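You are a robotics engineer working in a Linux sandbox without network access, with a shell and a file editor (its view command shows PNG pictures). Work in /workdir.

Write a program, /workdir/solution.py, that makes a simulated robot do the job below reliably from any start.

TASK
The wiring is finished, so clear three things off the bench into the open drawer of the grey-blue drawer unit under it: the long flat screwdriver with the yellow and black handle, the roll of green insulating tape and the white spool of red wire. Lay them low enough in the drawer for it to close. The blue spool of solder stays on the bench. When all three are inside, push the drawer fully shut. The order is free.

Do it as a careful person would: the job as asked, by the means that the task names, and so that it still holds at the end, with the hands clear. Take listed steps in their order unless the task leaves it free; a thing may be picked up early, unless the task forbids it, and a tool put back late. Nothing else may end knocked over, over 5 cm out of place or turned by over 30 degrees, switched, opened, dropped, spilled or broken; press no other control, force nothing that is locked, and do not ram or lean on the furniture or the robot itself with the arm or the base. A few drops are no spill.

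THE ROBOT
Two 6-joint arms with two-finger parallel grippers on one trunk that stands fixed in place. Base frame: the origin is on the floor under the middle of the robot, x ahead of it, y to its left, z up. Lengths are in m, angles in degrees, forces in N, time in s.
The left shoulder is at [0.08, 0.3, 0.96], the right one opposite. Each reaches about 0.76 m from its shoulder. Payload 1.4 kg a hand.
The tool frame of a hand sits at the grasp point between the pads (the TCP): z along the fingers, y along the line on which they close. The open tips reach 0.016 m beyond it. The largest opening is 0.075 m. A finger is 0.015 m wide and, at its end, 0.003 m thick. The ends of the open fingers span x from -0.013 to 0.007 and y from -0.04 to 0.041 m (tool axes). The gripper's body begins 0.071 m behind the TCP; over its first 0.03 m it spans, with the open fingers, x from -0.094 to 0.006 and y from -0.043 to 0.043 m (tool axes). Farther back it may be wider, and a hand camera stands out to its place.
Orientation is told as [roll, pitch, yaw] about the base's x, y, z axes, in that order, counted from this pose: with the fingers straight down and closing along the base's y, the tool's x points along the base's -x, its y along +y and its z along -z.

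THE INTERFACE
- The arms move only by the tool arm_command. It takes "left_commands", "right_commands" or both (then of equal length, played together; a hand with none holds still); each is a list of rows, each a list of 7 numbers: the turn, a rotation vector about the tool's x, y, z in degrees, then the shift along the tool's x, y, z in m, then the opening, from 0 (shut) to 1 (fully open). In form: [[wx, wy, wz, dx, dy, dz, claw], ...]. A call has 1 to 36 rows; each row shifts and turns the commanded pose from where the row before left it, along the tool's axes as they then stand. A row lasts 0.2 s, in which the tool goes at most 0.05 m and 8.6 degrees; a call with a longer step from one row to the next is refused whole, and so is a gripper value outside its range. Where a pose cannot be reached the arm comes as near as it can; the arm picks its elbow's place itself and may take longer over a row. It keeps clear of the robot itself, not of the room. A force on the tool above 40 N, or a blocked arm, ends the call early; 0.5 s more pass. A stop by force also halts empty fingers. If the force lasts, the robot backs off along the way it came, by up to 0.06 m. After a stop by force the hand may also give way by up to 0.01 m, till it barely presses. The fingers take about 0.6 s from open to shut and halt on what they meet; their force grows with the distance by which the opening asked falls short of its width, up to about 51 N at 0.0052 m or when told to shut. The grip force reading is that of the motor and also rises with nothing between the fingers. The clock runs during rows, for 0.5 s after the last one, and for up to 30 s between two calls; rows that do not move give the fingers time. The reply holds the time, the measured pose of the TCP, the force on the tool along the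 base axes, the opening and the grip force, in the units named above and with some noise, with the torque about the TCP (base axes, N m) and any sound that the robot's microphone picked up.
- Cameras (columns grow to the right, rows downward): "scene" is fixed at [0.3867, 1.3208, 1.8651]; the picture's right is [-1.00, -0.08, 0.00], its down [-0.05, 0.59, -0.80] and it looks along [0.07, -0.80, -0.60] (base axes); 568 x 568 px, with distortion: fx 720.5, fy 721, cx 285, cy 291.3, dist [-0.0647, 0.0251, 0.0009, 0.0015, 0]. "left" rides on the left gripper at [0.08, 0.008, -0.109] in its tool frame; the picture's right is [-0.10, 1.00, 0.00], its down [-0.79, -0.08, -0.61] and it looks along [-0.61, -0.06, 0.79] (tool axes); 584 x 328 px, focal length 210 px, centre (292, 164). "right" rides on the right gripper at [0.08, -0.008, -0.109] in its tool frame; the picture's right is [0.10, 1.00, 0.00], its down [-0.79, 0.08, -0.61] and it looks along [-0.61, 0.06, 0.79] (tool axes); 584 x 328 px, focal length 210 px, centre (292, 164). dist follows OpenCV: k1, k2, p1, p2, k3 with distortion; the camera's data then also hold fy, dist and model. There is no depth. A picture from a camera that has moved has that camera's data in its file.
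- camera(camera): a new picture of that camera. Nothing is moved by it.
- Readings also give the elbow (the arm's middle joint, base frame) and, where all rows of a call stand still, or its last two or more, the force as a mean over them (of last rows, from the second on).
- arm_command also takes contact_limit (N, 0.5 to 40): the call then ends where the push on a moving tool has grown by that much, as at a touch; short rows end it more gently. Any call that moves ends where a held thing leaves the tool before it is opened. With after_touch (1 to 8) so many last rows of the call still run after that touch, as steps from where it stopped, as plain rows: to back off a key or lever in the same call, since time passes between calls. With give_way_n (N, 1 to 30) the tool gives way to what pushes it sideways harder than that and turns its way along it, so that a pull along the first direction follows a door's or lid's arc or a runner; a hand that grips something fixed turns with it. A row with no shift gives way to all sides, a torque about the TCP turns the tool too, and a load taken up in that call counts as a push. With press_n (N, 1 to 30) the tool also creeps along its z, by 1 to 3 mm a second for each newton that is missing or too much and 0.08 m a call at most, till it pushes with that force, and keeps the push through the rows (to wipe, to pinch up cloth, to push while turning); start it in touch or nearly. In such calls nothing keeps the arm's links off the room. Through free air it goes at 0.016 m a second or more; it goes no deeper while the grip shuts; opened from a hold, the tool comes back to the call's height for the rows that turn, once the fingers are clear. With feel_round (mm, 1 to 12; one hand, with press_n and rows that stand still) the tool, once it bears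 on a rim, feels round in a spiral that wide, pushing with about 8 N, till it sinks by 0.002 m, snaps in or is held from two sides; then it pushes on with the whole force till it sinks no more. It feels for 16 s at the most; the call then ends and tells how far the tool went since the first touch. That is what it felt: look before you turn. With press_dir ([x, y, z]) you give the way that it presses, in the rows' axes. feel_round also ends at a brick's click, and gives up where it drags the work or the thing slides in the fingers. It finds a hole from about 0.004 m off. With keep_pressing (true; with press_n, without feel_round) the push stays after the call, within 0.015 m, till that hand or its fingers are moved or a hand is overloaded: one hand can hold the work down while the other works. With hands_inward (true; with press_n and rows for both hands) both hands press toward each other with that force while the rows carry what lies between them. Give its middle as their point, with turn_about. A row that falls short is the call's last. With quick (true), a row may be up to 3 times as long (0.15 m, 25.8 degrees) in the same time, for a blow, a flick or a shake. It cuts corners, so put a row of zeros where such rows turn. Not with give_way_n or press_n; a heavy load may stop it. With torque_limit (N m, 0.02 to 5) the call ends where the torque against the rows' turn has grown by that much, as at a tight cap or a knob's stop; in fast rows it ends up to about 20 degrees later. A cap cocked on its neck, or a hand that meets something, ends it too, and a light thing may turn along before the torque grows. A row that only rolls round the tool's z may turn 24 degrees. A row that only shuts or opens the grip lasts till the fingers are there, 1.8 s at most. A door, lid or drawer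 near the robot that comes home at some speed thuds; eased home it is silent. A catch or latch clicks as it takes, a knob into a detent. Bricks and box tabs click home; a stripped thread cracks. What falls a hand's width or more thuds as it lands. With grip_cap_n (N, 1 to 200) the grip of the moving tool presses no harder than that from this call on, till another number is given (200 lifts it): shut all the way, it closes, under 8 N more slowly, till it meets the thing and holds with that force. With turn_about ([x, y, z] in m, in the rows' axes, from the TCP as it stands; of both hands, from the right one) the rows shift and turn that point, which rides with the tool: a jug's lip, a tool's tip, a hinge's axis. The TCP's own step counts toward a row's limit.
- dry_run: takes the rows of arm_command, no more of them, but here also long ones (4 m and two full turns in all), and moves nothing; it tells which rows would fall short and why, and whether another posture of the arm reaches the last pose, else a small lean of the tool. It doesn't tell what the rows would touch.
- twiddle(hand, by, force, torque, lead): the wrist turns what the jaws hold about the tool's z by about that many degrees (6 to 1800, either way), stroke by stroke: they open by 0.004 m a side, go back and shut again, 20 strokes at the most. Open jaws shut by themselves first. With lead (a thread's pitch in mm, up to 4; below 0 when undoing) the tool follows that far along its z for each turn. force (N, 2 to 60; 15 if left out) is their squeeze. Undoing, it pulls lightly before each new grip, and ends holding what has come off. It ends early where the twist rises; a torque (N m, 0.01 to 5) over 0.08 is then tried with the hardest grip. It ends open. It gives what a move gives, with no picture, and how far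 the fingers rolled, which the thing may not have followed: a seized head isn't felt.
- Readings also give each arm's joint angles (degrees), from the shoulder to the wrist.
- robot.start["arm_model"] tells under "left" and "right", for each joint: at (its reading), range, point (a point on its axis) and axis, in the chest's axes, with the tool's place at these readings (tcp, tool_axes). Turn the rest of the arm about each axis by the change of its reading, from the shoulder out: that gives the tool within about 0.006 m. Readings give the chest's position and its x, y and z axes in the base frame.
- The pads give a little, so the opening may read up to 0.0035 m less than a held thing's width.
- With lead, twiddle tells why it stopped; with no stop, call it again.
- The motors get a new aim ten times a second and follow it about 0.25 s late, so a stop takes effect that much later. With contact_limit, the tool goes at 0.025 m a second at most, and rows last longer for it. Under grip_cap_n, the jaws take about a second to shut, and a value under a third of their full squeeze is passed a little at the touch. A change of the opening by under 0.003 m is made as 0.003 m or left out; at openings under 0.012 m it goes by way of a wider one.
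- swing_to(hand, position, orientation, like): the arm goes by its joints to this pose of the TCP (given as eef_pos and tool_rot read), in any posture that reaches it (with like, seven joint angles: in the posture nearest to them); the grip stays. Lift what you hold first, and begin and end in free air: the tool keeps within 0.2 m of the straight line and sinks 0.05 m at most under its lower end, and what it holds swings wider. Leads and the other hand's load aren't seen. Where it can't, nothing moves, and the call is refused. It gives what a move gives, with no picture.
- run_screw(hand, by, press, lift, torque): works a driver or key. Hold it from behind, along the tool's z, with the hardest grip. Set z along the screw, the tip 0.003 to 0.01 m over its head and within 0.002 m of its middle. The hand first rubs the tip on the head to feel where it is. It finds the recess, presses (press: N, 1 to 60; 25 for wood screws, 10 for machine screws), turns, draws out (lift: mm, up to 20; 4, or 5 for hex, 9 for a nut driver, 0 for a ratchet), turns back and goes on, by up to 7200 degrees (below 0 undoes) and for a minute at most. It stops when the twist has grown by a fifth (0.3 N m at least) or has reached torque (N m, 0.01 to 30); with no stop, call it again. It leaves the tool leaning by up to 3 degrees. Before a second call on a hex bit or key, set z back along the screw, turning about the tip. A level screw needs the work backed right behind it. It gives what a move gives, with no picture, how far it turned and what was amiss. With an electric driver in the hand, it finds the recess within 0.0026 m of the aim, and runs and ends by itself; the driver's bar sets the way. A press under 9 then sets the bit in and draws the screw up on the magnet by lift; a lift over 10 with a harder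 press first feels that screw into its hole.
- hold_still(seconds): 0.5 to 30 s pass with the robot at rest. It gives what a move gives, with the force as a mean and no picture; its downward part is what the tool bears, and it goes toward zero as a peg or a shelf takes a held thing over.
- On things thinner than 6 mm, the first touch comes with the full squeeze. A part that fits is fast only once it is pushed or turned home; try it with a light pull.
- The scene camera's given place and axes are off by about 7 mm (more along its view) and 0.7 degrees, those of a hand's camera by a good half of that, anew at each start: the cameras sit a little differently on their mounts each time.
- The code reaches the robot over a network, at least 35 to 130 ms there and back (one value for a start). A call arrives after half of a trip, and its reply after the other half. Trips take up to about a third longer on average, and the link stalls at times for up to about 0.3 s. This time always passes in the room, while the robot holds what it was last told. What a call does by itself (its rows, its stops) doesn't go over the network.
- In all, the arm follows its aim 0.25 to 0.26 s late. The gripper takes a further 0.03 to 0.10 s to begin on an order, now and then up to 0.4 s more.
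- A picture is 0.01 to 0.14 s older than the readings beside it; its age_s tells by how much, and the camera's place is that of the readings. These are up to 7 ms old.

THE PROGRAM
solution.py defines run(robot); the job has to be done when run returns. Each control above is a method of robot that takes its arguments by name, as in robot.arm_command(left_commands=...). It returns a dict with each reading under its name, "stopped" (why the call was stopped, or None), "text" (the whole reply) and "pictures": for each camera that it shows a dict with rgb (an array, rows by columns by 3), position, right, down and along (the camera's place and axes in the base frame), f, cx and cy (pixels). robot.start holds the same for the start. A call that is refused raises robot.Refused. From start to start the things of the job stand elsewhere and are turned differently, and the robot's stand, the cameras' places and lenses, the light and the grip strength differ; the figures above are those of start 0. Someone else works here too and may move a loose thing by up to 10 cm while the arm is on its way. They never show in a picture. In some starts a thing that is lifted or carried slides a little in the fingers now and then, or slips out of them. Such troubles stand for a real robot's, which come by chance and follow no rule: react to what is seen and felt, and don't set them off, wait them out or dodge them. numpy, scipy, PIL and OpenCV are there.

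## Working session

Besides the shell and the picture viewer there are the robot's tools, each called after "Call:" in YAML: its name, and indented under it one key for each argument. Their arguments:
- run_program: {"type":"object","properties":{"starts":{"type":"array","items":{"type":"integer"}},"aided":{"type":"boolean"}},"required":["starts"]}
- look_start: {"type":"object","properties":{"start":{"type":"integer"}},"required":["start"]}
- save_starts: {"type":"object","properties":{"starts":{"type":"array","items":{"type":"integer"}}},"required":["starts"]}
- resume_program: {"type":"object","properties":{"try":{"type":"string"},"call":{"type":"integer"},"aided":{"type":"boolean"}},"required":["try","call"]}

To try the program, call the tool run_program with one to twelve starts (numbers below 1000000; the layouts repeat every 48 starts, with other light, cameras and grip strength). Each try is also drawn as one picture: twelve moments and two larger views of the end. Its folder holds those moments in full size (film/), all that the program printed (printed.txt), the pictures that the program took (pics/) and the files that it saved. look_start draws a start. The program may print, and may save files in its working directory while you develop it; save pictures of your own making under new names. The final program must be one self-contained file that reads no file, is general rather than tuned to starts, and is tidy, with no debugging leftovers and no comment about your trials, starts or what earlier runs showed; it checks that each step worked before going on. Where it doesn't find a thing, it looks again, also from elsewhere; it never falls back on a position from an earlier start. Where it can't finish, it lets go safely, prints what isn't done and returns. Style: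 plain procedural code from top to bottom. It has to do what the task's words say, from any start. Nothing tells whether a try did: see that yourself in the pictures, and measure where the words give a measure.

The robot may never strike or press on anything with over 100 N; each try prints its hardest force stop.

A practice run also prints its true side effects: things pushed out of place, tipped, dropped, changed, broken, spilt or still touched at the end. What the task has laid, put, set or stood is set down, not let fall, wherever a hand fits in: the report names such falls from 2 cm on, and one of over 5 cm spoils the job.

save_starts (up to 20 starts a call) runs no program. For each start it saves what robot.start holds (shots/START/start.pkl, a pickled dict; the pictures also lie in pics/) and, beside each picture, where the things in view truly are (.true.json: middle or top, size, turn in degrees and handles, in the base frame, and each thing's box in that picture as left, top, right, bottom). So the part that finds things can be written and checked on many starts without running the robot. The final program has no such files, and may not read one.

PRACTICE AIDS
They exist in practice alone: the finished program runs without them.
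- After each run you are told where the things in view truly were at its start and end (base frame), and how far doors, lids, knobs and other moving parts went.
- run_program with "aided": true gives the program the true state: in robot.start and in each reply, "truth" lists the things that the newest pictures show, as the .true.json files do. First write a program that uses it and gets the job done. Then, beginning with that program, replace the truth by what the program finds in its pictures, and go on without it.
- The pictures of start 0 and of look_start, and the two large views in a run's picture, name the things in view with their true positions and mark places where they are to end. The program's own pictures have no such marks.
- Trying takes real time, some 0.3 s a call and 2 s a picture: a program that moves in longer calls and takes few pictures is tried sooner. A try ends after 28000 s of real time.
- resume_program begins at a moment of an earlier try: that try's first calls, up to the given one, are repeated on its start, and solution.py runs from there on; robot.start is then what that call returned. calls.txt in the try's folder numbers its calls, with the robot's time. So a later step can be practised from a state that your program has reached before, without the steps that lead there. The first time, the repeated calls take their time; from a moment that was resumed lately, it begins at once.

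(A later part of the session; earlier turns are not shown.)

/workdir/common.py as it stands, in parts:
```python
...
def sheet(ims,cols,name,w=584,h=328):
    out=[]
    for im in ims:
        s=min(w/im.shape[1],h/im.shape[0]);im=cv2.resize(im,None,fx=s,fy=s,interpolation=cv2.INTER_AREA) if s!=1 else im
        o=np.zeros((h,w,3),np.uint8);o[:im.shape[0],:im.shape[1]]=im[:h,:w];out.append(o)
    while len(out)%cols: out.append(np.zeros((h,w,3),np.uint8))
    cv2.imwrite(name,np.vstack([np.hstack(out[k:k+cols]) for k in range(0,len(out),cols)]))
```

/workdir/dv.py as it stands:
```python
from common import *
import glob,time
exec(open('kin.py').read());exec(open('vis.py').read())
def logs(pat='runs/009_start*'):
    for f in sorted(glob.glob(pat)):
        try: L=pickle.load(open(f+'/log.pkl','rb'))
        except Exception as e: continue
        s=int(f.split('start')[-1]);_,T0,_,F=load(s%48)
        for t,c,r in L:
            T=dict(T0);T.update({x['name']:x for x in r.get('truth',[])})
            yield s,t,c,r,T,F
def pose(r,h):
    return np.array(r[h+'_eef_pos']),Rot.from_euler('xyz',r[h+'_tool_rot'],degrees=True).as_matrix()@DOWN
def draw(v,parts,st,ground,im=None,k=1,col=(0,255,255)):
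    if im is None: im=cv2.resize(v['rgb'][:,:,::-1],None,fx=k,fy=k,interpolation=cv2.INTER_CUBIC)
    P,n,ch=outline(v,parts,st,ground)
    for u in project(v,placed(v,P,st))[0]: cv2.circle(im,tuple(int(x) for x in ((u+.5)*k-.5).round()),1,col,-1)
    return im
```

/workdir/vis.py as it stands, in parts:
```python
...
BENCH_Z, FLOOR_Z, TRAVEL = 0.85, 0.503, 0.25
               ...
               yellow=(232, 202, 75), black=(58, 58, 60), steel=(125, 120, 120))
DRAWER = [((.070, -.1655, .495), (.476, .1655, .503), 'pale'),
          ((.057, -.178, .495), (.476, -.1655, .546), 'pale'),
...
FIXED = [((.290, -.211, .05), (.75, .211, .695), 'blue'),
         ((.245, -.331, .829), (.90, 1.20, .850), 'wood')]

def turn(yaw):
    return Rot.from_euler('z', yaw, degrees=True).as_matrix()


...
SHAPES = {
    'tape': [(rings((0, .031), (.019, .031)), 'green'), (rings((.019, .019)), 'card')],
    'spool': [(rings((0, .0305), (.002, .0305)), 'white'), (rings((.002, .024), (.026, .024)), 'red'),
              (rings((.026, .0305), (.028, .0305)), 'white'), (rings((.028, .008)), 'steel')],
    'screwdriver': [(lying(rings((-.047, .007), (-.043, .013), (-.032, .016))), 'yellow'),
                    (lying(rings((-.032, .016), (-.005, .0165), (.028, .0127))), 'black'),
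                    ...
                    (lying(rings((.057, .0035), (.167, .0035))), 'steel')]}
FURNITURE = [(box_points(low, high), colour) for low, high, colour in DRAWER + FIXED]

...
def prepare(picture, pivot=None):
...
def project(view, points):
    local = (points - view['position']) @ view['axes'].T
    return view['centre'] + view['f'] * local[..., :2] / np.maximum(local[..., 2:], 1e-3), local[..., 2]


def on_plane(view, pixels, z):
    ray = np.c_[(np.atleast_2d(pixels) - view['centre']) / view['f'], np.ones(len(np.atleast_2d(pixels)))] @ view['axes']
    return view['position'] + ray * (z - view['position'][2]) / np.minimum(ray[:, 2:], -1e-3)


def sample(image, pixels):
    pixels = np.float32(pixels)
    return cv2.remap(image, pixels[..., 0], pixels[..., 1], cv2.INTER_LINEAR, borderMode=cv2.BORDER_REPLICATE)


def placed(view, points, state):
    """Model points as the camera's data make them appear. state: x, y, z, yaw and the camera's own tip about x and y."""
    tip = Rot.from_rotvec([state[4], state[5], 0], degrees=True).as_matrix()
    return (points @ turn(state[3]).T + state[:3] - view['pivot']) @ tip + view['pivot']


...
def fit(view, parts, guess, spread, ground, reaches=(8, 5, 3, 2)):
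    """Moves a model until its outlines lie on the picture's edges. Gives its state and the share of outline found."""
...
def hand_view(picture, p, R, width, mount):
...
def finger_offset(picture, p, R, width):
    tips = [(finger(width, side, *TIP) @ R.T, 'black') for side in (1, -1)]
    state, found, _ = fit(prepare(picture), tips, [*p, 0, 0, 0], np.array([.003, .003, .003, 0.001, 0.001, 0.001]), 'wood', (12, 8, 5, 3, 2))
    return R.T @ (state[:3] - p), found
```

View /workdir/pics/a.jpg

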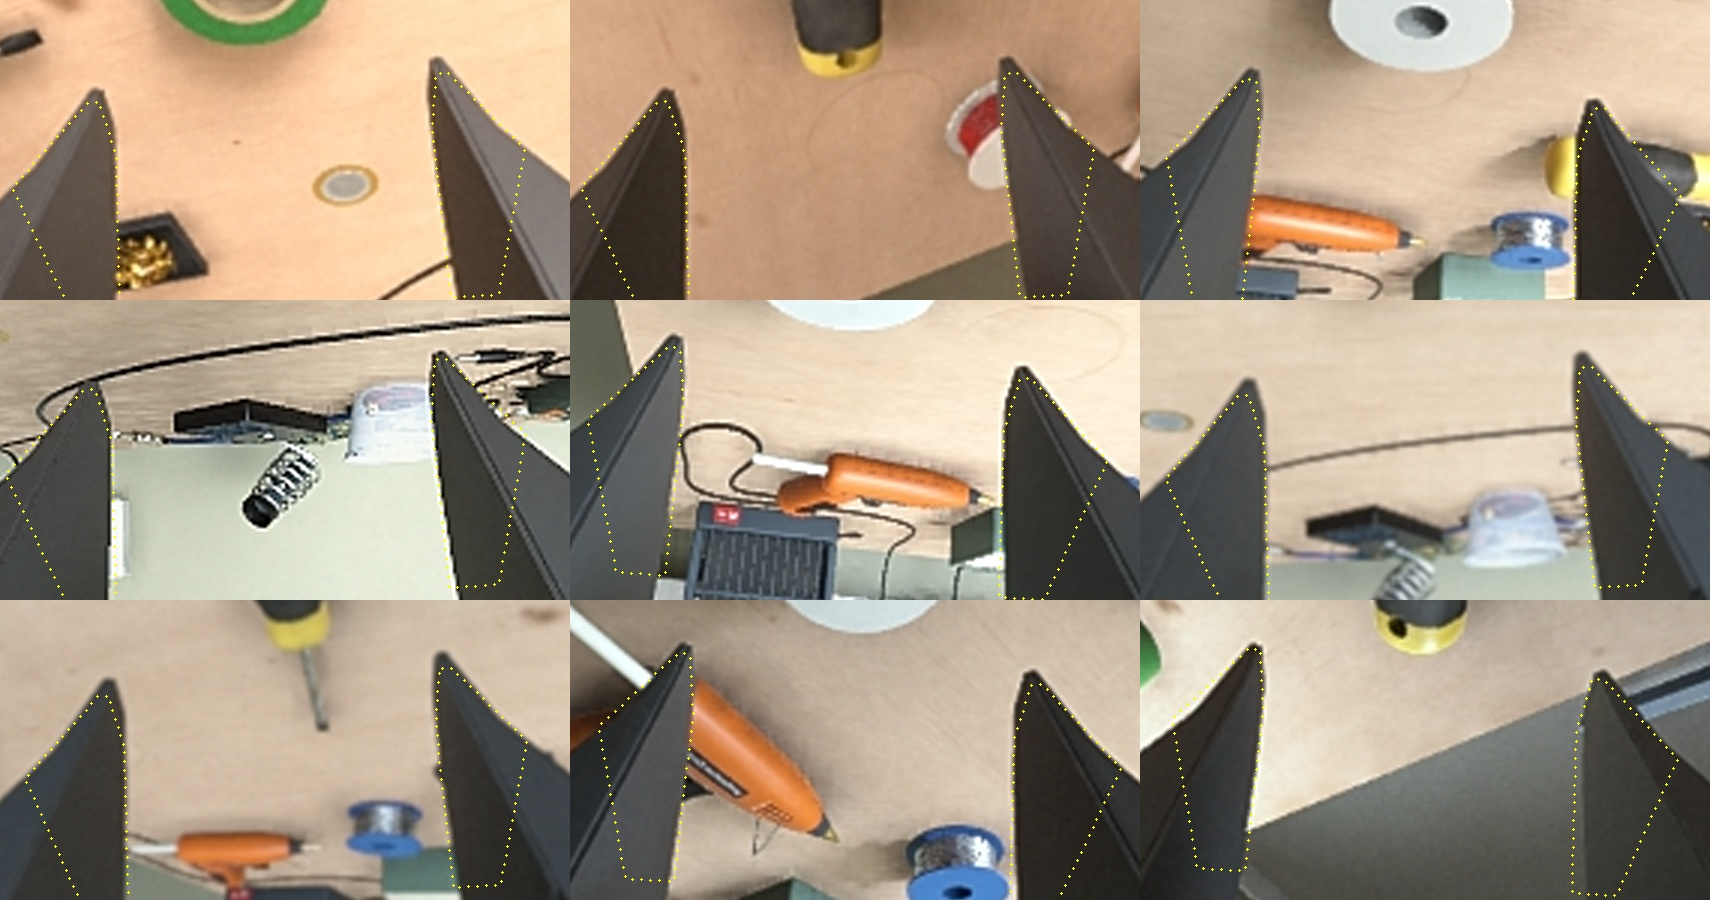

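```bash
cd /workdir; cat > t3.py <<'E'
from dv import *
D=[(r['pictures'][c],*pose(r['reading'],c),r['reading'][c+'_width']) for s,t,c,r,T,F in logs() if c!='scene' and r['reading'][c+'_width']>.05 and t.endswith('9')]
for a,b,bk in itertools.product((.0015,.0025),(.0075,.0085,.0095),(-.034,-.025)):
    TIP=[(.016,-.008,a),(-.012,bk,b)]
    o=[finger_offset(*d) for d in D];m=np.array([x[0] for x in o])*1000
    print(a,b,bk,m.mean(0).round(1),m.std(0).round(1),np.mean([x[1] for x in o]).round(3))
E
python t3.py
cat > t4.py <<'E'
from dv import *
ims=[]
for s,t,c,r,T,F in logs():
    if t not in('drawer','scene','bench'): continue
    yaw=np.degrees(np.arctan2(F[1][1,0],F[1][0,0]));g=np.r_[F[0],yaw,0,0]
    if c=='scene': v=prepare(r['pictures'][c]);sp=np.array([.03,.03,.007,2,.7,.7])
    else:
        p,R=pose(r['reading'],c);v=hand_view(r['pictures'][c],p,R,0,np.zeros(3));sp=np.array([.03,.03,.008,4,3,3])
    t0=time.time();st,f,n=fit(v,FURNITURE,g,sp,'ground',(20,14,10,7,5,3,2))
    mid=st[:3]+turn(st[3])@[.15,0,0]-(g[:3]+turn(g[3])@[.15,0,0])
    print(s,t,c,(mid*1000).round(),(st-g)[3:].round(1),round(f,2),n,round(time.time()-t0,2))
    if t=='drawer': ims.append(draw(v,FURNITURE,st,'ground'))
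sheet(ims[:12],3,'pics/a.jpg')
E
python t4.py
```

```text
0.0015 0.0075 -0.034 [ 0.6 -0.4 -5.5] [3.  2.5 2.5] 0.4
0.0015 0.0075 -0.025 [ 0.6 -0.4 -5.5] [3.  2.5 2.5] 0.4
0.0015 0.0085 -0.034 [ 0.6 -0.4 -5.5] [3.  2.5 2.5] 0.4
0.0015 0.0085 -0.025 [ 0.6 -0.4 -5.5] [3.  2.5 2.5] 0.4
0.0015 0.0095 -0.034 [ 0.6 -0.4 -5.5] [3.  2.5 2.5] 0.4
0.0015 0.0095 -0.025 [ 0.6 -0.4 -5.5] [3.  2.5 2.5] 0.4
0.0025 0.0075 -0.034 [ 0.6 -0.4 -5.5] [3.  2.5 2.5] 0.4
0.0025 0.0075 -0.025 [ 0.6 -0.4 -5.5] [3.  2.5 2.5] 0.4
0.0025 0.0085 -0.034 [ 0.6 -0.4 -5.5] [3.  2.5 2.5] 0.4
0.0025 0.0085 -0.025 [ 0.6 -0.4 -5.5] [3.  2.5 2.5] 0.4
0.0025 0.0095 -0.034 [ 0.6 -0.4 -5.5] [3.  2.5 2.5] 0.4
0.0025 0.0095 -0.025 [ 0.6 -0.4 -5.5] [3.  2.5 2.5] 0.4
1 bench left [-11. -25.  11.] [ 3.6 -1.3 -2.4] 0.63 64 0.03
1 drawer left [-6.  1. -5.] [ 2.9  0.6 -1.8] 0.7 133 0.03
1 bench right [ -5. -22.   0.] [ 1.5 -1.2  2.6] 0.54 76 0.03
1 drawer right [-8. 12. -6.] [-0.  -0.2  3.4] 0.84 94 0.02
1 scene scene [-5. -4. -3.] [ 0.4 -0.3  0.3] 0.5 256 0.03
10 bench left [ 8. 12. -7.] [ 0.8 -0.2 -1.3] 0.67 119 0.03
10 drawer left [ 5. -8. -1.] [ 0.7 -2.3 -0.6] 0.66 176 0.03
10 bench right [-4. -2. -1.] [-0.2 -1.6  3.1] 0.72 124 0.03
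10 drawer right [-3.  3. -1.] [-0.4 -1.2  1.7] 0.7 184 0.03
10 scene scene [-14.   1.  -1.] [-0.4  0.1  0.5] 0.65 228 0.03
11 bench left [  8.   9. -11.] [-0.4  1.1 -3.2] 0.64 114 0.03
11 drawer left [-8. -4. -8.] [ 0.7 -0.8 -1. ] 0.67 176 0.03
11 bench right [ 7. -4. -6.] [-3.7 -1.9  1.4] 0.71 119 0.03
11 drawer right [ 2. -9. -4.] [-3.9  0.4  1.3] 0.75 180 0.03
11 scene scene [  3. -53.  -9.] [-0.3 -1.3 -0.7] 0.69 158 0.03
15 bench left [-28. -19.   7.] [ 2.6 -1.9  2.5] 0.68 122 0.03
15 drawer left [-4. -1. -6.] [-0.  -0.5  0.5] 0.77 201 0.03
15 bench right [-17.  14.   4.] [0.  3.1 0.7] 0.66 66 0.02
15 drawer right [-3.  2. 20.] [-0.3  1.8 -2.3] 0.68 145 0.03
15 scene scene [-22. -11.  -3.] [ 0.3 -0.6  0.4] 0.64 224 0.03
18 bench left [15.  9. -5.] [1.2 2.9 0.2] 0.67 125 0.03
18 drawer left [ 15. -10.  -6.] [2.6 0.8 0.1] 0.63 174 0.03
18 bench right [ 5.  0. -4.] [-1.9 -2.2  1.6] 0.69 124 0.02
18 drawer right [ 3. -3. -5.] [-2.5 -1.3  0.7] 0.68 183 0.03
18 scene scene [ 8. -8. -6.] [ 0.3 -0.1  0.5] 0.75 207 0.03
20 bench left [ 9.  9. -9.] [-0.3  1.1  1.4] 0.72 128 0.02
20 drawer left [  5. -13.  -7.] [-0.   0.   1.1] 0.65 173 0.03
20 bench right [-7. -6. -2.] [-1.  -1.2  0.9] 0.73 117 0.02
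20 drawer right [-5. -6.  5.] [-0.9 -0.3  0.1] 0.68 190 0.03
20 scene scene [-13. -21.  -2.] [ 0.5 -0.2  0.2] 0.46 254 0.03
25 bench left [  8.  39. -11.] [-4.8  3.9  1.2] 0.68 133 0.03
25 drawer left [  2. -10.  -8.] [-3.2  2.7  1.1] 0.61 175 0.03
25 bench right [-4. -0. -5.] [-0.5 -2.8  2.6] 0.66 123 0.02
25 drawer right [ 10.   8. -14.] [-2.2  1.  -0.5] 0.46 181 0.03
25 scene scene [-19.  -8.  -1.] [-0.1 -0.4  0.2] 0.59 218 0.03
29 bench left [ -3.  37. -13.] [-5.7  4.1 -0.7] 0.69 130 0.02
29 drawer left [-14. -11.  -1.] [-3.1  2.6  0.1] 0.61 178 0.03
29 bench right [22. -1.  6.] [-5.2 -3.3  0. ] 0.65 129 0.02
29 drawer right [ 27.  -7. -11.] [-6.2  1.8 -0.5] 0.52 178 0.02
29 scene scene [-20.   0.  -1.] [-0.4  0.2  0.7] 0.69 201 0.03
3 bench left [-12. -33.   8.] [ 1.2 -2.5 -2.4] 0.7 101 0.02
3 drawer left [-13.  -2.   4.] [ 0.7 -1.7 -2.1] 0.68 196 0.03
3 bench right [-15. -12.  -2.] [3.4 1.8 2.2] 0.68 100 0.02
3 drawer right [-13.  -2.   1.] [4.6 0.1 1.5] 0.7 206 0.03
3 scene scene [-40. -18.   9.] [ 0.7 -0.7  1.9] 0.29 282 0.03
4 bench left [11. 29. -8.] [-5.7  2.9 -0.4] 0.68 146 0.02
4 drawer left [ -1.   0. -19.] [-3.5  4.1  0.7] 0.56 164 0.03
4 bench right [-13.   0.  -8.] [ 0.4 -0.6  3. ] 0.7 125 0.03
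4 drawer right [-4.  3. -5.] [-0.1 -0.1  0.6] 0.69 168 0.02
4 scene scene [-2. 15. -1.] [ 0.1 -0.   0.8] 0.45 212 0.03
```

View /workdir/pics/a.jpg

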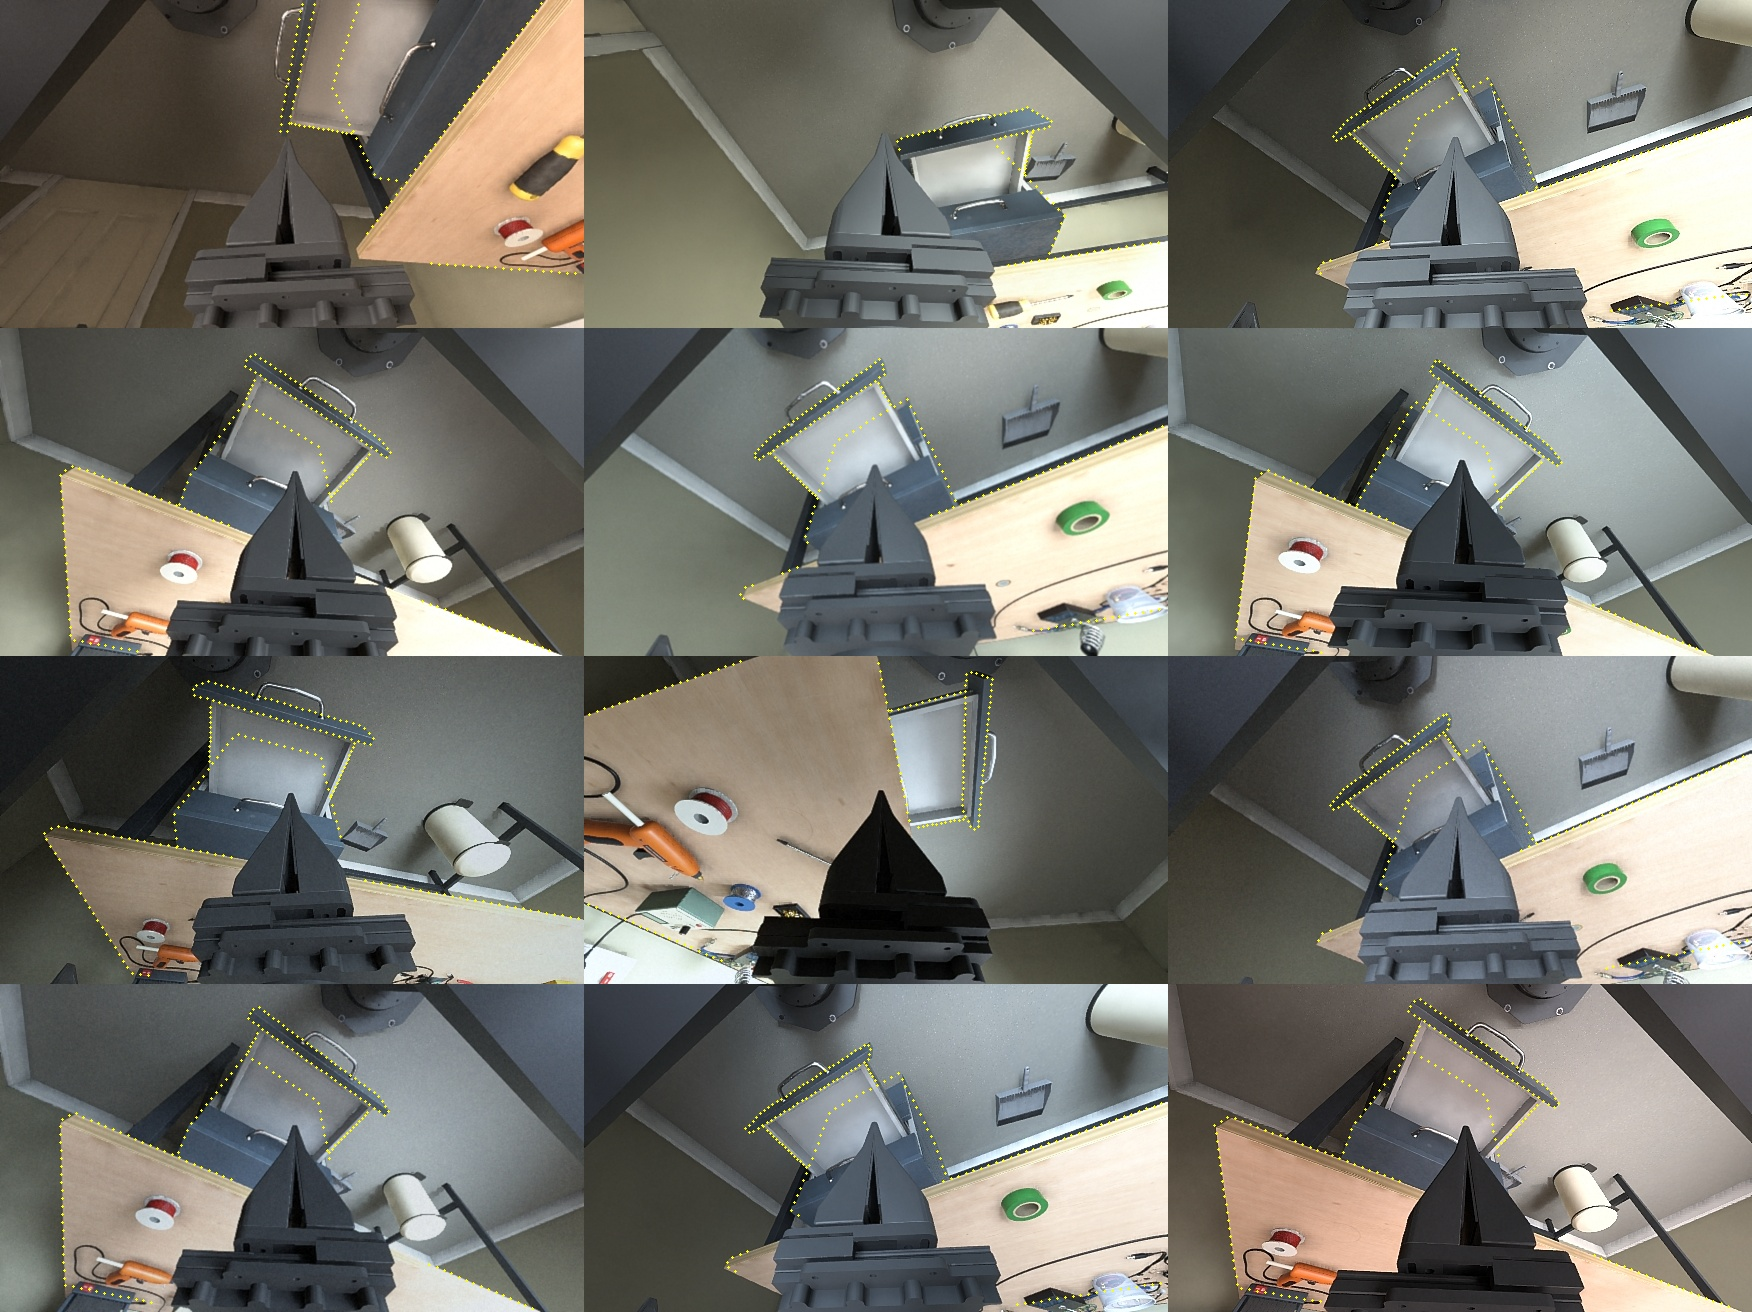

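```bash
cd /workdir; python - <<'E'
s=open('vis.py').read()
a=s.index('DRAWER = [');b=s.index('def turn(')
s=s[:a]+'''UNDER = [((.290, -.211, .05), (.75, .211, .575), 'blue')]
DRAWER = [((.070, -.1655, .495), (.476, .1655, .503), 'pale'),
          ((.057, -.178, .495), (.476, -.1655, .546), 'pale'),
          ((.057, .1655, .495), (.476, .178, .546), 'pale'),
          ((.057, -.178, .495), (.070, .178, .546), 'pale'),
          ((.0405, -.206, .469), (.057, .206, .572), 'blue')]
OVER = [((.288, -.211, .575), (.75, .211, .695), 'blue'),
        ((.245, -.331, .829), (.92, 1.20, .850), 'wood')]


'''+s[b:]
s=s.replace("in DRAWER + FIXED]","in UNDER + DRAWER + OVER]")
s+='''

def rough_furniture(views):
    """Likely places (x, y, yaw) of the furniture, best first, from bright bench and drawer beside darker ground."""
    pairs = [[(.28, y, BENCH_Z), (.19, y, BENCH_Z)] for y in (-.29, -.22, .25, .35, .45)]
    pairs += [[(x, -.295, BENCH_Z), (x, -.385, BENCH_Z)] for x in (.28, .36, .44, .52)]
    pairs += [[(.28, y, BENCH_Z), (.29, y, .67)] for y in (-.14, 0, .14)]
    pairs += [[(.12, y, .53), (.0, y, .53)] for y in (-.12, .12)]
    pairs += [[(x, .13 * side, .53), (x, .23 * side, .53)] for x in (.11, .18) for side in (1, -1)]
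    shifts = np.array([(x, y, 0) for x in np.arange(.05, .55, .02) for y in np.arange(-.4, .41, .02)])
    yaws = np.arange(-69, 70, 3)
    scores = np.zeros((len(yaws), len(shifts)))
    for view, (k, yaw) in itertools.product(views, enumerate(yaws)):
        pixels, depth = project(view, shifts[:, None] + np.reshape(pairs, (-1, 3)) @ turn(yaw).T)
        seen = (depth > .05) & (pixels > 0).all(2) & (pixels < view['hidden'].shape[::-1]).all(2) & (sample(view['hidden'], pixels) == 0)
        tone = sample(view['tones'], pixels) @ [3, 1, 1]
        scores[k] += (np.clip(tone[:, ::2] - tone[:, 1::2], -1, .7) * seen[:, ::2] * seen[:, 1::2]).sum(1)
    best = np.argsort(-scores, axis=None)[:40:4]
    return [np.r_[shifts[k % len(shifts)], yaws[k // len(shifts)], 0, 0] for k in best]


def fit_furniture(view, guess, parts=FURNITURE):
    fixed = view['pivot'] is view['position']
    spread = np.array([.03, .03, .007, 2, .7, .7] if fixed else [.03, .03, .008, 4, 3, 3])
    return fit(view, parts, guess, spread, 'ground', (20, 14, 10, 7, 5, 3, 2))


def find_furniture(scene, hand_views):
    guesses = rough_furniture([scene] + hand_views)
    fits = [max((fit_furniture(view, guess) for guess in guesses), key=lambda f: f[1] * f[2]) for view in [scene] + hand_views]
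    return fits


HUES = {'tape': (105, 150, .35), 'spool': (-14, 11, .42), 'screwdriver': (42, 68, .38)}


def patches(view, name):
    """Middles (pixels) and areas of the patches that have the thing's telling colour."""
    hue, saturation, value = cv2.split(cv2.cvtColor(np.float32(cv2.GaussianBlur(view['rgb'], (0, 0), .7)), cv2.COLOR_RGB2HSV))
    low, high, least = HUES[name]
    mask = ((hue - low) % 360 < high - low) & (saturation > least) & (saturation * value > 22)
    _, _, stats, middles = cv2.connectedComponentsWithStats(np.uint8(mask))
    order = [k for k in np.argsort(-stats[:, 4]) if k > 0 and stats[k, 4] >= 3]
    return middles[order], stats[order, 4]


def locate(view, name, bench, before=None):
    middles, areas = patches(view, name)
    spots = on_plane(view, middles, BENCH_Z + .014) if len(middles) else np.zeros((0, 3))
    x, y, _ = ((spots - bench[:3]) @ turn(bench[3])).T
    size = areas * (project(view, spots)[1] / view['f'][0]) ** 2
    spots = spots[(x > .17) & (x < .64) & (y > -.40) & (y < .56) & (size > 2e-5)][:6]
    if name == 'screwdriver':
        guesses = [np.r_[(a[:2] + b[:2]) / 2, BENCH_Z, np.degrees(np.arctan2(*(b - a)[1::-1])), 0, 0]
                   for a, b in itertools.permutations(spots, 2) if .045 < np.linalg.norm(a - b) < .15]
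    else:
        away = (spots - view['position']) * [1, 1, 0]
        spots = spots + away / np.linalg.norm(away, axis=1, keepdims=True) * (.018 if name == 'spool' else 0)
        guesses = [np.r_[spot[:2], BENCH_Z, 0, 0, 0] for spot in spots]
    if before is not None:
        guesses.append(before)
    fixed = view['pivot'] is view['position']
    spread = np.array([.03, .03, .001, 15, .01, .01] if fixed else [.03, .03, .007, 15, 3, 3])
    fits = []
    for guess in guesses:
        parts = SHAPES[name]
        if name == 'screwdriver' and (view['position'] - guess[:3]) @ turn(guess[3])[:, 0] < 0:
            parts = parts[::-1]
        reach = np.clip(.012 * view['f'][0] / np.linalg.norm(guess[:3] - view['position']), 4, 14)
        fits.append((*fit(view, parts, guess, spread, 'wood', np.geomspace(reach, 2, 6).round()), parts))
    return sorted(fits, key=lambda f: -f[1])
'''
open('vis.py','w').write(s)
E
cat > t3.py <<'E'
from dv import *
import dv
D=[(r['pictures'][c],*pose(r['reading'],c),r['reading'][c+'_width']) for s,t,c,r,T,F in logs() if c!='scene' and r['reading'][c+'_width']>.05 and t.endswith('9')]
for a,b in itertools.product((.0015,.0025),(.0065,.0075,.0085,.0095)):
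    dv.TIP=[(.016,-.008,a),(-.012,-.034,b)]
    o=[finger_offset(*d) for d in D];m=np.array([x[0] for x in o])*1000
    print(a,b,m.mean(0).round(1),m.std(0).round(1),np.mean([x[1] for x in o]).round(3))
E
python t3.py
cat > t4.py <<'E'
from dv import *
V={}
for s,t,c,r,T,F in logs():
    if t not in('drawer','scene'): continue
    yaw=np.degrees(np.arctan2(F[1][1,0],F[1][0,0]));g=np.r_[F[0],yaw,0,0]
    if c=='scene':
        t0=time.time();sc=prepare(r['pictures'][c]);G=rough_furniture([sc,V['left'],V['right']]);t1=time.time()
        o=find_furniture(sc,[V['left'],V['right']])
        print(s,'rough',((G[0]-g)[:4]*[1e3,1e3,0,1]).round(),round(t1-t0,1),end=' | ')
        for st,f,n in o:
            mid=st[:3]+turn(st[3])@[.15,0,0]-(g[:3]+turn(g[3])@[.15,0,0]);print((mid*1000).round(),(st-g)[3].round(1),round(f,2),n,end=' | ')
        print()
    else:
        p,R=pose(r['reading'],c);V[c]=hand_view(r['pictures'][c],p,R,0,np.zeros(3))
E
python t4.py
cat > t5.py <<'E'
from dv import *
N={'tape':'insulating tape','spool':'spool of red wire','screwdriver':'flat screwdriver'}
ims=[]
for s,t,c,r,T,F in logs():
    if t in('drawer','bench'): continue
    b=np.r_[F[0],np.degrees(np.arctan2(F[1][1,0],F[1][0,0])),0,0]
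    if c=='scene': v=prepare(r['pictures'][c]);names=N
    else:
        p,R=pose(r['reading'],c);v=hand_view(r['pictures'][c],p,R,r['reading'][c+'_width'],np.zeros(3));names=[{'spo':'spool','ins':'tape','fla':'screwdriver'}[t[:3]]]
    for n in names:
        o=locate(v,n,b);tr=T[N[n]];c0=np.array(tr['handles'][0] if 'handles' in tr else tr['centre']);c0[2]=.85
        if not o: print(s,t,n,'NONE');continue
        st,f,k,parts=o[0]
        print(s,t,n[:5],((st[:3]-c0)*1000).round(),round((st[3]-tr['yaw']+180)%360-180) if n[1]=='c' else '',st[4:].round(),round(f,2),[round(x[1],2) for x in o[1:3]],end=' | ' if t[-1]=='9' or t[-3:]=='far' or (c=='scene' and n[1]!='c') else '\n')
        if c!='scene' and (t[-1]=='9' or t[-3:]=='far'):
            u=project(v,placed(v,np.array([0,0,.01]),st))[0].astype(int);x0=np.clip(u[0]-60,0,464);y0=np.clip(u[1]-60,0,200)
            ims.append(draw(v,parts,st,'wood',k=2.5)[int(y0*2.5):int(y0*2.5)+300,int(x0*2.5):int(x0*2.5)+300])
sheet(ims,6,'pics/a.jpg',300,300)
E
python t5.py
```

```text
0.0015 0.0065 [ 2.7 -0.4 -4.1] [3.  2.3 2.4] 0.505
0.0015 0.0075 [ 2.2 -0.5 -4.3] [3.  2.4 2.4] 0.497
0.0015 0.0085 [ 1.8 -0.5 -4.6] [3.1 2.4 2.4] 0.473
0.0015 0.0095 [ 1.5 -0.4 -4.9] [3.  2.4 2.4] 0.427
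0.0025 0.0065 [ 2.3 -0.4 -4.3] [3.  2.4 2.4] 0.492
0.0025 0.0075 [ 1.8 -0.5 -4.5] [3.  2.4 2.4] 0.476
0.0025 0.0085 [ 1.3 -0.5 -4.8] [3.  2.4 2.4] 0.45
0.0025 0.0095 [ 0.9 -0.4 -5.3] [3.  2.4 2.3] 0.428
1 rough [-5. 55.  0. -0.] 0.6 | [ -9. -12.   0.] 0.3 0.57 234 | [-4. -6. -5.] 3.6 0.82 137 | [-12.  10.  -7.] -0.5 0.89 121 | 
10 rough [-25.  30.   0.  -3.] 0.6 | [-16.   7.  -1.] -0.4 0.66 239 | [-6. -4.  1.] 0.7 0.75 182 | [-1.  3. -1.] -0.5 0.79 186 | 
11 rough [ 15. -20.   0.   3.] 0.6 | [  2. -57.  -8.] -0.3 0.7 158 | [-6.  0. -9.] 0.5 0.76 182 | [-0. -9. -4.] -3.7 0.82 180 | 
15 rough [ 4. 40.  0.  0.] 0.6 | [-25.   2.  -2.] 0.5 0.6 270 | [-4. -1. -6.] 0.0 0.85 196 | [-3.  1. 16.] -0.4 0.69 145 | 
18 rough [-25.  10.   0.   0.] 0.6 | [ 8. -7. -4.] 0.3 0.79 218 | [16. -6. -6.] 2.4 0.7 177 | [ 3. -3. -6.] -2.5 0.76 187 | 
20 rough [-25.  10.   0.   0.] 0.6 | [-14. -22.   1.] 0.5 0.46 278 | [  9. -17.  -6.] 0.3 0.74 178 | [-4. -6.  5.] -1.0 0.79 194 | 
25 rough [-5.  0.  0.  0.] 0.6 | [-17.  -6.  -3.] -0.2 0.61 238 | [-6. -8. -6.] -2.8 0.72 174 | [-1. -1. -8.] -1.6 0.63 176 | 
29 rough [-25. -20.   0.   0.] 0.6 | [-19.  -2.  -1.] -0.4 0.74 195 | [-12. -10.  -0.] -3.1 0.66 181 | [ 15. -17.  -4.] -5.6 0.72 174 | 
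3 rough [-15.  30.   0.   3.] 0.6 | [-38. -12.   7.] 0.3 0.28 310 | [-11.  -3.   3.] 0.6 0.77 205 | [-12.  -3.   1.] 4.6 0.8 211 | 
4 rough [45.  0.  0.  3.] 0.6 | [ 7.  3. -0.] 0.2 0.49 232 | [  2.  -2. -17.] -3.1 0.66 168 | [-10.   4.  -5.] 0.2 0.89 169 | 
1 scene tape [ 2. -6. -0.]  [-0.  0.] 0.88 [] | 1 scene spool [-2. -1. -0.]  [ 0. -0.] 0.95 [] | 1 scene screw [-1. -2. -0.] 2 [0. 0.] 0.72 [np.float32(0.72), np.float32(0.27)]
1 spoolfar spool [ 5.  2. -2.]  [2. 1.] 0.99 [] | 1 spoolover spool [5. 2. 1.]  [2. 1.] 0.99 []
1 insul9 tape [ -0. -10.  -5.]  [-2.  4.] 0.63 [] | 1 insul5 tape [ 2. -8. -4.]  [-1.  4.] 0.62 []
1 flat 9 screw [-12.   5.  -7.] 3 [4. 4.] 0.66 [np.float32(0.28)] | 1 flat 5 screw [-10.   5.  -7.] 3 [4. 5.] 0.63 [np.float32(0.25)]
10 scene tape [ 5. -5.  0.]  [0. 0.] 0.86 [] | 10 scene spool [ 0. -8.  0.]  [0. 0.] 0.95 [] | 10 scene screw [ 2. -4.  0.] 1 [ 0. -0.] 0.67 [np.float32(0.33), np.float32(0.21)]
10 spool9 spool [2. 3. 4.]  [-1.  3.] 0.99 [] | 10 spool5 spool [3. 4. 5.]  [-1.  3.] 0.98 []
10 insul9 tape [-2. -4. -6.]  [-1.  1.] 0.9 [] | 10 insul5 tape [-1. -4. -5.]  [-1.  1.] 0.9 []
10 flat far screw [-6.  9. 16.] -3 [4. 3.] 0.7 [np.float32(0.69), np.float32(0.39)] | 10 flat over screw [-7. 12. 19.] -4 [4. 1.] 0.7 [np.float32(0.32), np.float32(0.23)]
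11 scene tape [-5. 11. -0.]  [ 0. -0.] 0.84 [] | 11 scene spool [-8. 15. -0.]  [-0. -0.] 0.97 [] | 11 scene screw [-6. 12.  0.] 2 [ 0. -0.] 0.74 [np.float32(0.35), np.float32(0.23)]
11 spool9 spool [-1. -1. -2.]  [-2.  2.] 0.99 [] | 11 spool5 spool [-1. -1. -1.]  [-1.  1.] 0.98 []
11 insul9 tape [  4.  -3. -14.]  [-0.  1.] 0.67 [] | 11 insul5 tape [  5.   0. -12.]  [1. 1.] 0.66 []
11 flat 9 screw [ 6. -0.  3.] -1 [-2. -7.] 0.75 [np.float32(0.3)] | 11 flat 5 screw [ 2. -1.  0.] -1 [-3. -7.] 0.72 [np.float32(0.42)]
15 scene tape [-12.  21.   0.]  [0. 0.] 0.88 [] | 15 scene spool [-10.  32.  -0.]  [ 0. -0.] 0.84 [] | 15 scene screw [-9. 25. -0.] -1 [-0.  0.] 0.59 [np.float32(0.27)]
15 spool9 spool [-4.  3. -4.]  [-1. -2.] 0.98 [] | 15 spool5 spool [-3.  4. -5.]  [-1. -2.] 0.98 []
15 insulfar tape [ 5. -3. -5.]  [-0.  2.] 0.74 [] | 15 insulover tape [ 2. -6. -2.]  [-1.  3.] 0.73 []
15 flat 9 screw [ -6. -23.  -2.] 0 [-4.  0.] 0.69 [np.float32(0.69), np.float32(0.25)] | 15 flat 5 screw [ -3. -23.  -1.] 0 [-6.  0.] 0.68 [np.float32(0.68), np.float32(0.24)]
18 scene tape [11.  2. -0.]  [-0. -0.] 0.85 [] | 18 scene spool [12.  9.  0.]  [0. 0.] 0.89 [] | 18 scene screw [65. 85. -0.] 103 [-0. -0.] 0.17 [np.float32(0.15)]
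18 spool9 spool [4. 0. 0.]  [-2.  2.] 0.99 [] | 18 spool5 spool [5. 2. 1.]  [-2.  2.] 0.95 []
18 insul9 tape [ 4.  0. -3.]  [1. 3.] 0.67 [] | 18 insul5 tape [ 4. -0. -2.]  [2. 4.] 0.64 []
18 flat far screw [-4.  9. 11.] -6 [4. 3.] 0.86 [np.float32(0.43), np.float32(0.26)] | 18 flat over screw [-2. 10. 14.] -6 [4. 2.] 0.77 [np.float32(0.33), np.float32(0.29)]
20 scene tape [-12. -22.   0.]  [-0.  0.] 0.82 [] | 20 scene spool [ -7. -14.  -0.]  [ 0. -0.] 0.93 [] | 20 scene screw [ -9. -23.  -0.] -1 [ 0. -0.] 0.74 [np.float32(0.39)]
20 spoolfar spool [-0.  2.  4.]  [-1.  1.] 1.0 [] | 20 spoolover spool [-2.  4.  7.]  [-1.  0.] 0.97 []
20 insul9 tape [ 0. -1. -3.]  [0. 4.] 0.66 [] | 20 insul5 tape [ 1. -2. -2.]  [0. 5.] 0.64 []
20 flat 9 screw [-1. -7. 12.] 1 [-5. -0.] 0.86 [np.float32(0.37), np.float32(0.16)] | 20 flat 5 screw [-1. -5. 10.] 1 [-4. -1.] 0.8 [np.float32(0.34), np.float32(0.16)]
25 scene tape [-21.   9.   0.]  [0. 0.] 0.96 [] | 25 scene spool [-25.  19.  -0.]  [-0. -0.] 0.86 [] | 25 scene screw [-23.  13.  -0.] -4 [-0. -0.] 0.61 [np.float32(0.35), np.float32(0.22)]
25 spoolfar spool [ 1. -0.  2.]  [-1.  3.] 0.97 [] | 25 spoolover spool NONE
25 insulfar tape [-0. -5.  5.]  [-2.  5.] 0.64 [] | 25 insulover tape [-3. -8. 11.]  [-6.  6.] 0.64 []
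25 flat far screw [ -5. -14.  13.] -5 [-1.  4.] 0.67 [np.float32(0.4)] | 25 flat over screw [ -6. -18.  18.] -2 [-4.  2.] 0.64 [np.float32(0.27), np.float32(0.18)]
29 scene tape [  1. -16.   0.]  [0. 0.] 0.9 [] | 29 scene spool [ -3. -18.   0.]  [0. 0.] 0.91 [] | 29 scene screw [-1. -9. -0.] -1 [-0. -0.] 0.61 [np.float32(0.44), np.float32(0.23)]
29 spool9 spool [ 9. -7. -0.]  [-4.  2.] 0.98 [] | 29 spool5 spool [ 8. -7.  2.]  [-4.  2.] 0.94 []
29 insulfar tape [ -6. -11.   4.]  [0. 5.] 0.62 [] | 29 insulover tape [ -8. -10.  10.]  [-2.  6.] 0.55 []
29 flat 9 screw [-2.  3.  1.] -4 [6. 1.] 0.7 [np.float32(0.27)] | 29 flat 5 screw [-3.  0.  2.] -4 [7. 1.] 0.71 [np.float32(0.24)]
3 scene tape [-13.   3.  -0.]  [-0.  0.] 0.97 [] | 3 scene spool [-22.   2.  -0.]  [ 0. -0.] 0.96 [] | 3 scene screw [-14.   0.  -0.] -6 [ 0. -0.] 0.75 [np.float32(0.75), np.float32(0.36)]
3 spoolfar spool [-7. 10. -1.]  [3. 3.] 0.99 [] | 3 spoolover spool [-7.  9.  2.]  [3. 2.] 1.0 []
3 insul9 tape [-13.   8.  -3.]  [1. 1.] 0.69 [] | 3 insul5 tape [-11.   7.  -2.]  [1. 1.] 0.68 []
3 flat 9 screw [-6.  0.  9.] 4 [-4. -2.] 0.7 [np.float32(0.34)] | 3 flat 5 screw [-7.  2.  9.] 4 [-3. -2.] 0.68 [np.float32(0.31)]
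4 scene tape [23.  6.  0.]  [0. 0.] 0.94 [] | 4 scene spool [21.  4.  0.]  [0. 0.] 0.83 [] | 4 scene screw [22.  8.  0.] 3 [ 0. -0.] 0.62 [np.float32(0.61), np.float32(0.34)]
4 spool9 spool [-2.  5. -1.]  [0. 2.] 0.97 [] | 4 spool5 spool [-1.  3. -1.]  [0. 2.] 0.93 []
4 insulfar tape [-2. -2.  3.]  [-2.  4.] 0.66 [] | 4 insulover tape [-5. -4.  7.]  [-5.  7.] 0.68 []
4 flat 9 screw [-6.  6.  8.] 0 [ 0. -3.] 0.58 [np.float32(0.43)] | 4 flat 5 screwdriver NONE
```

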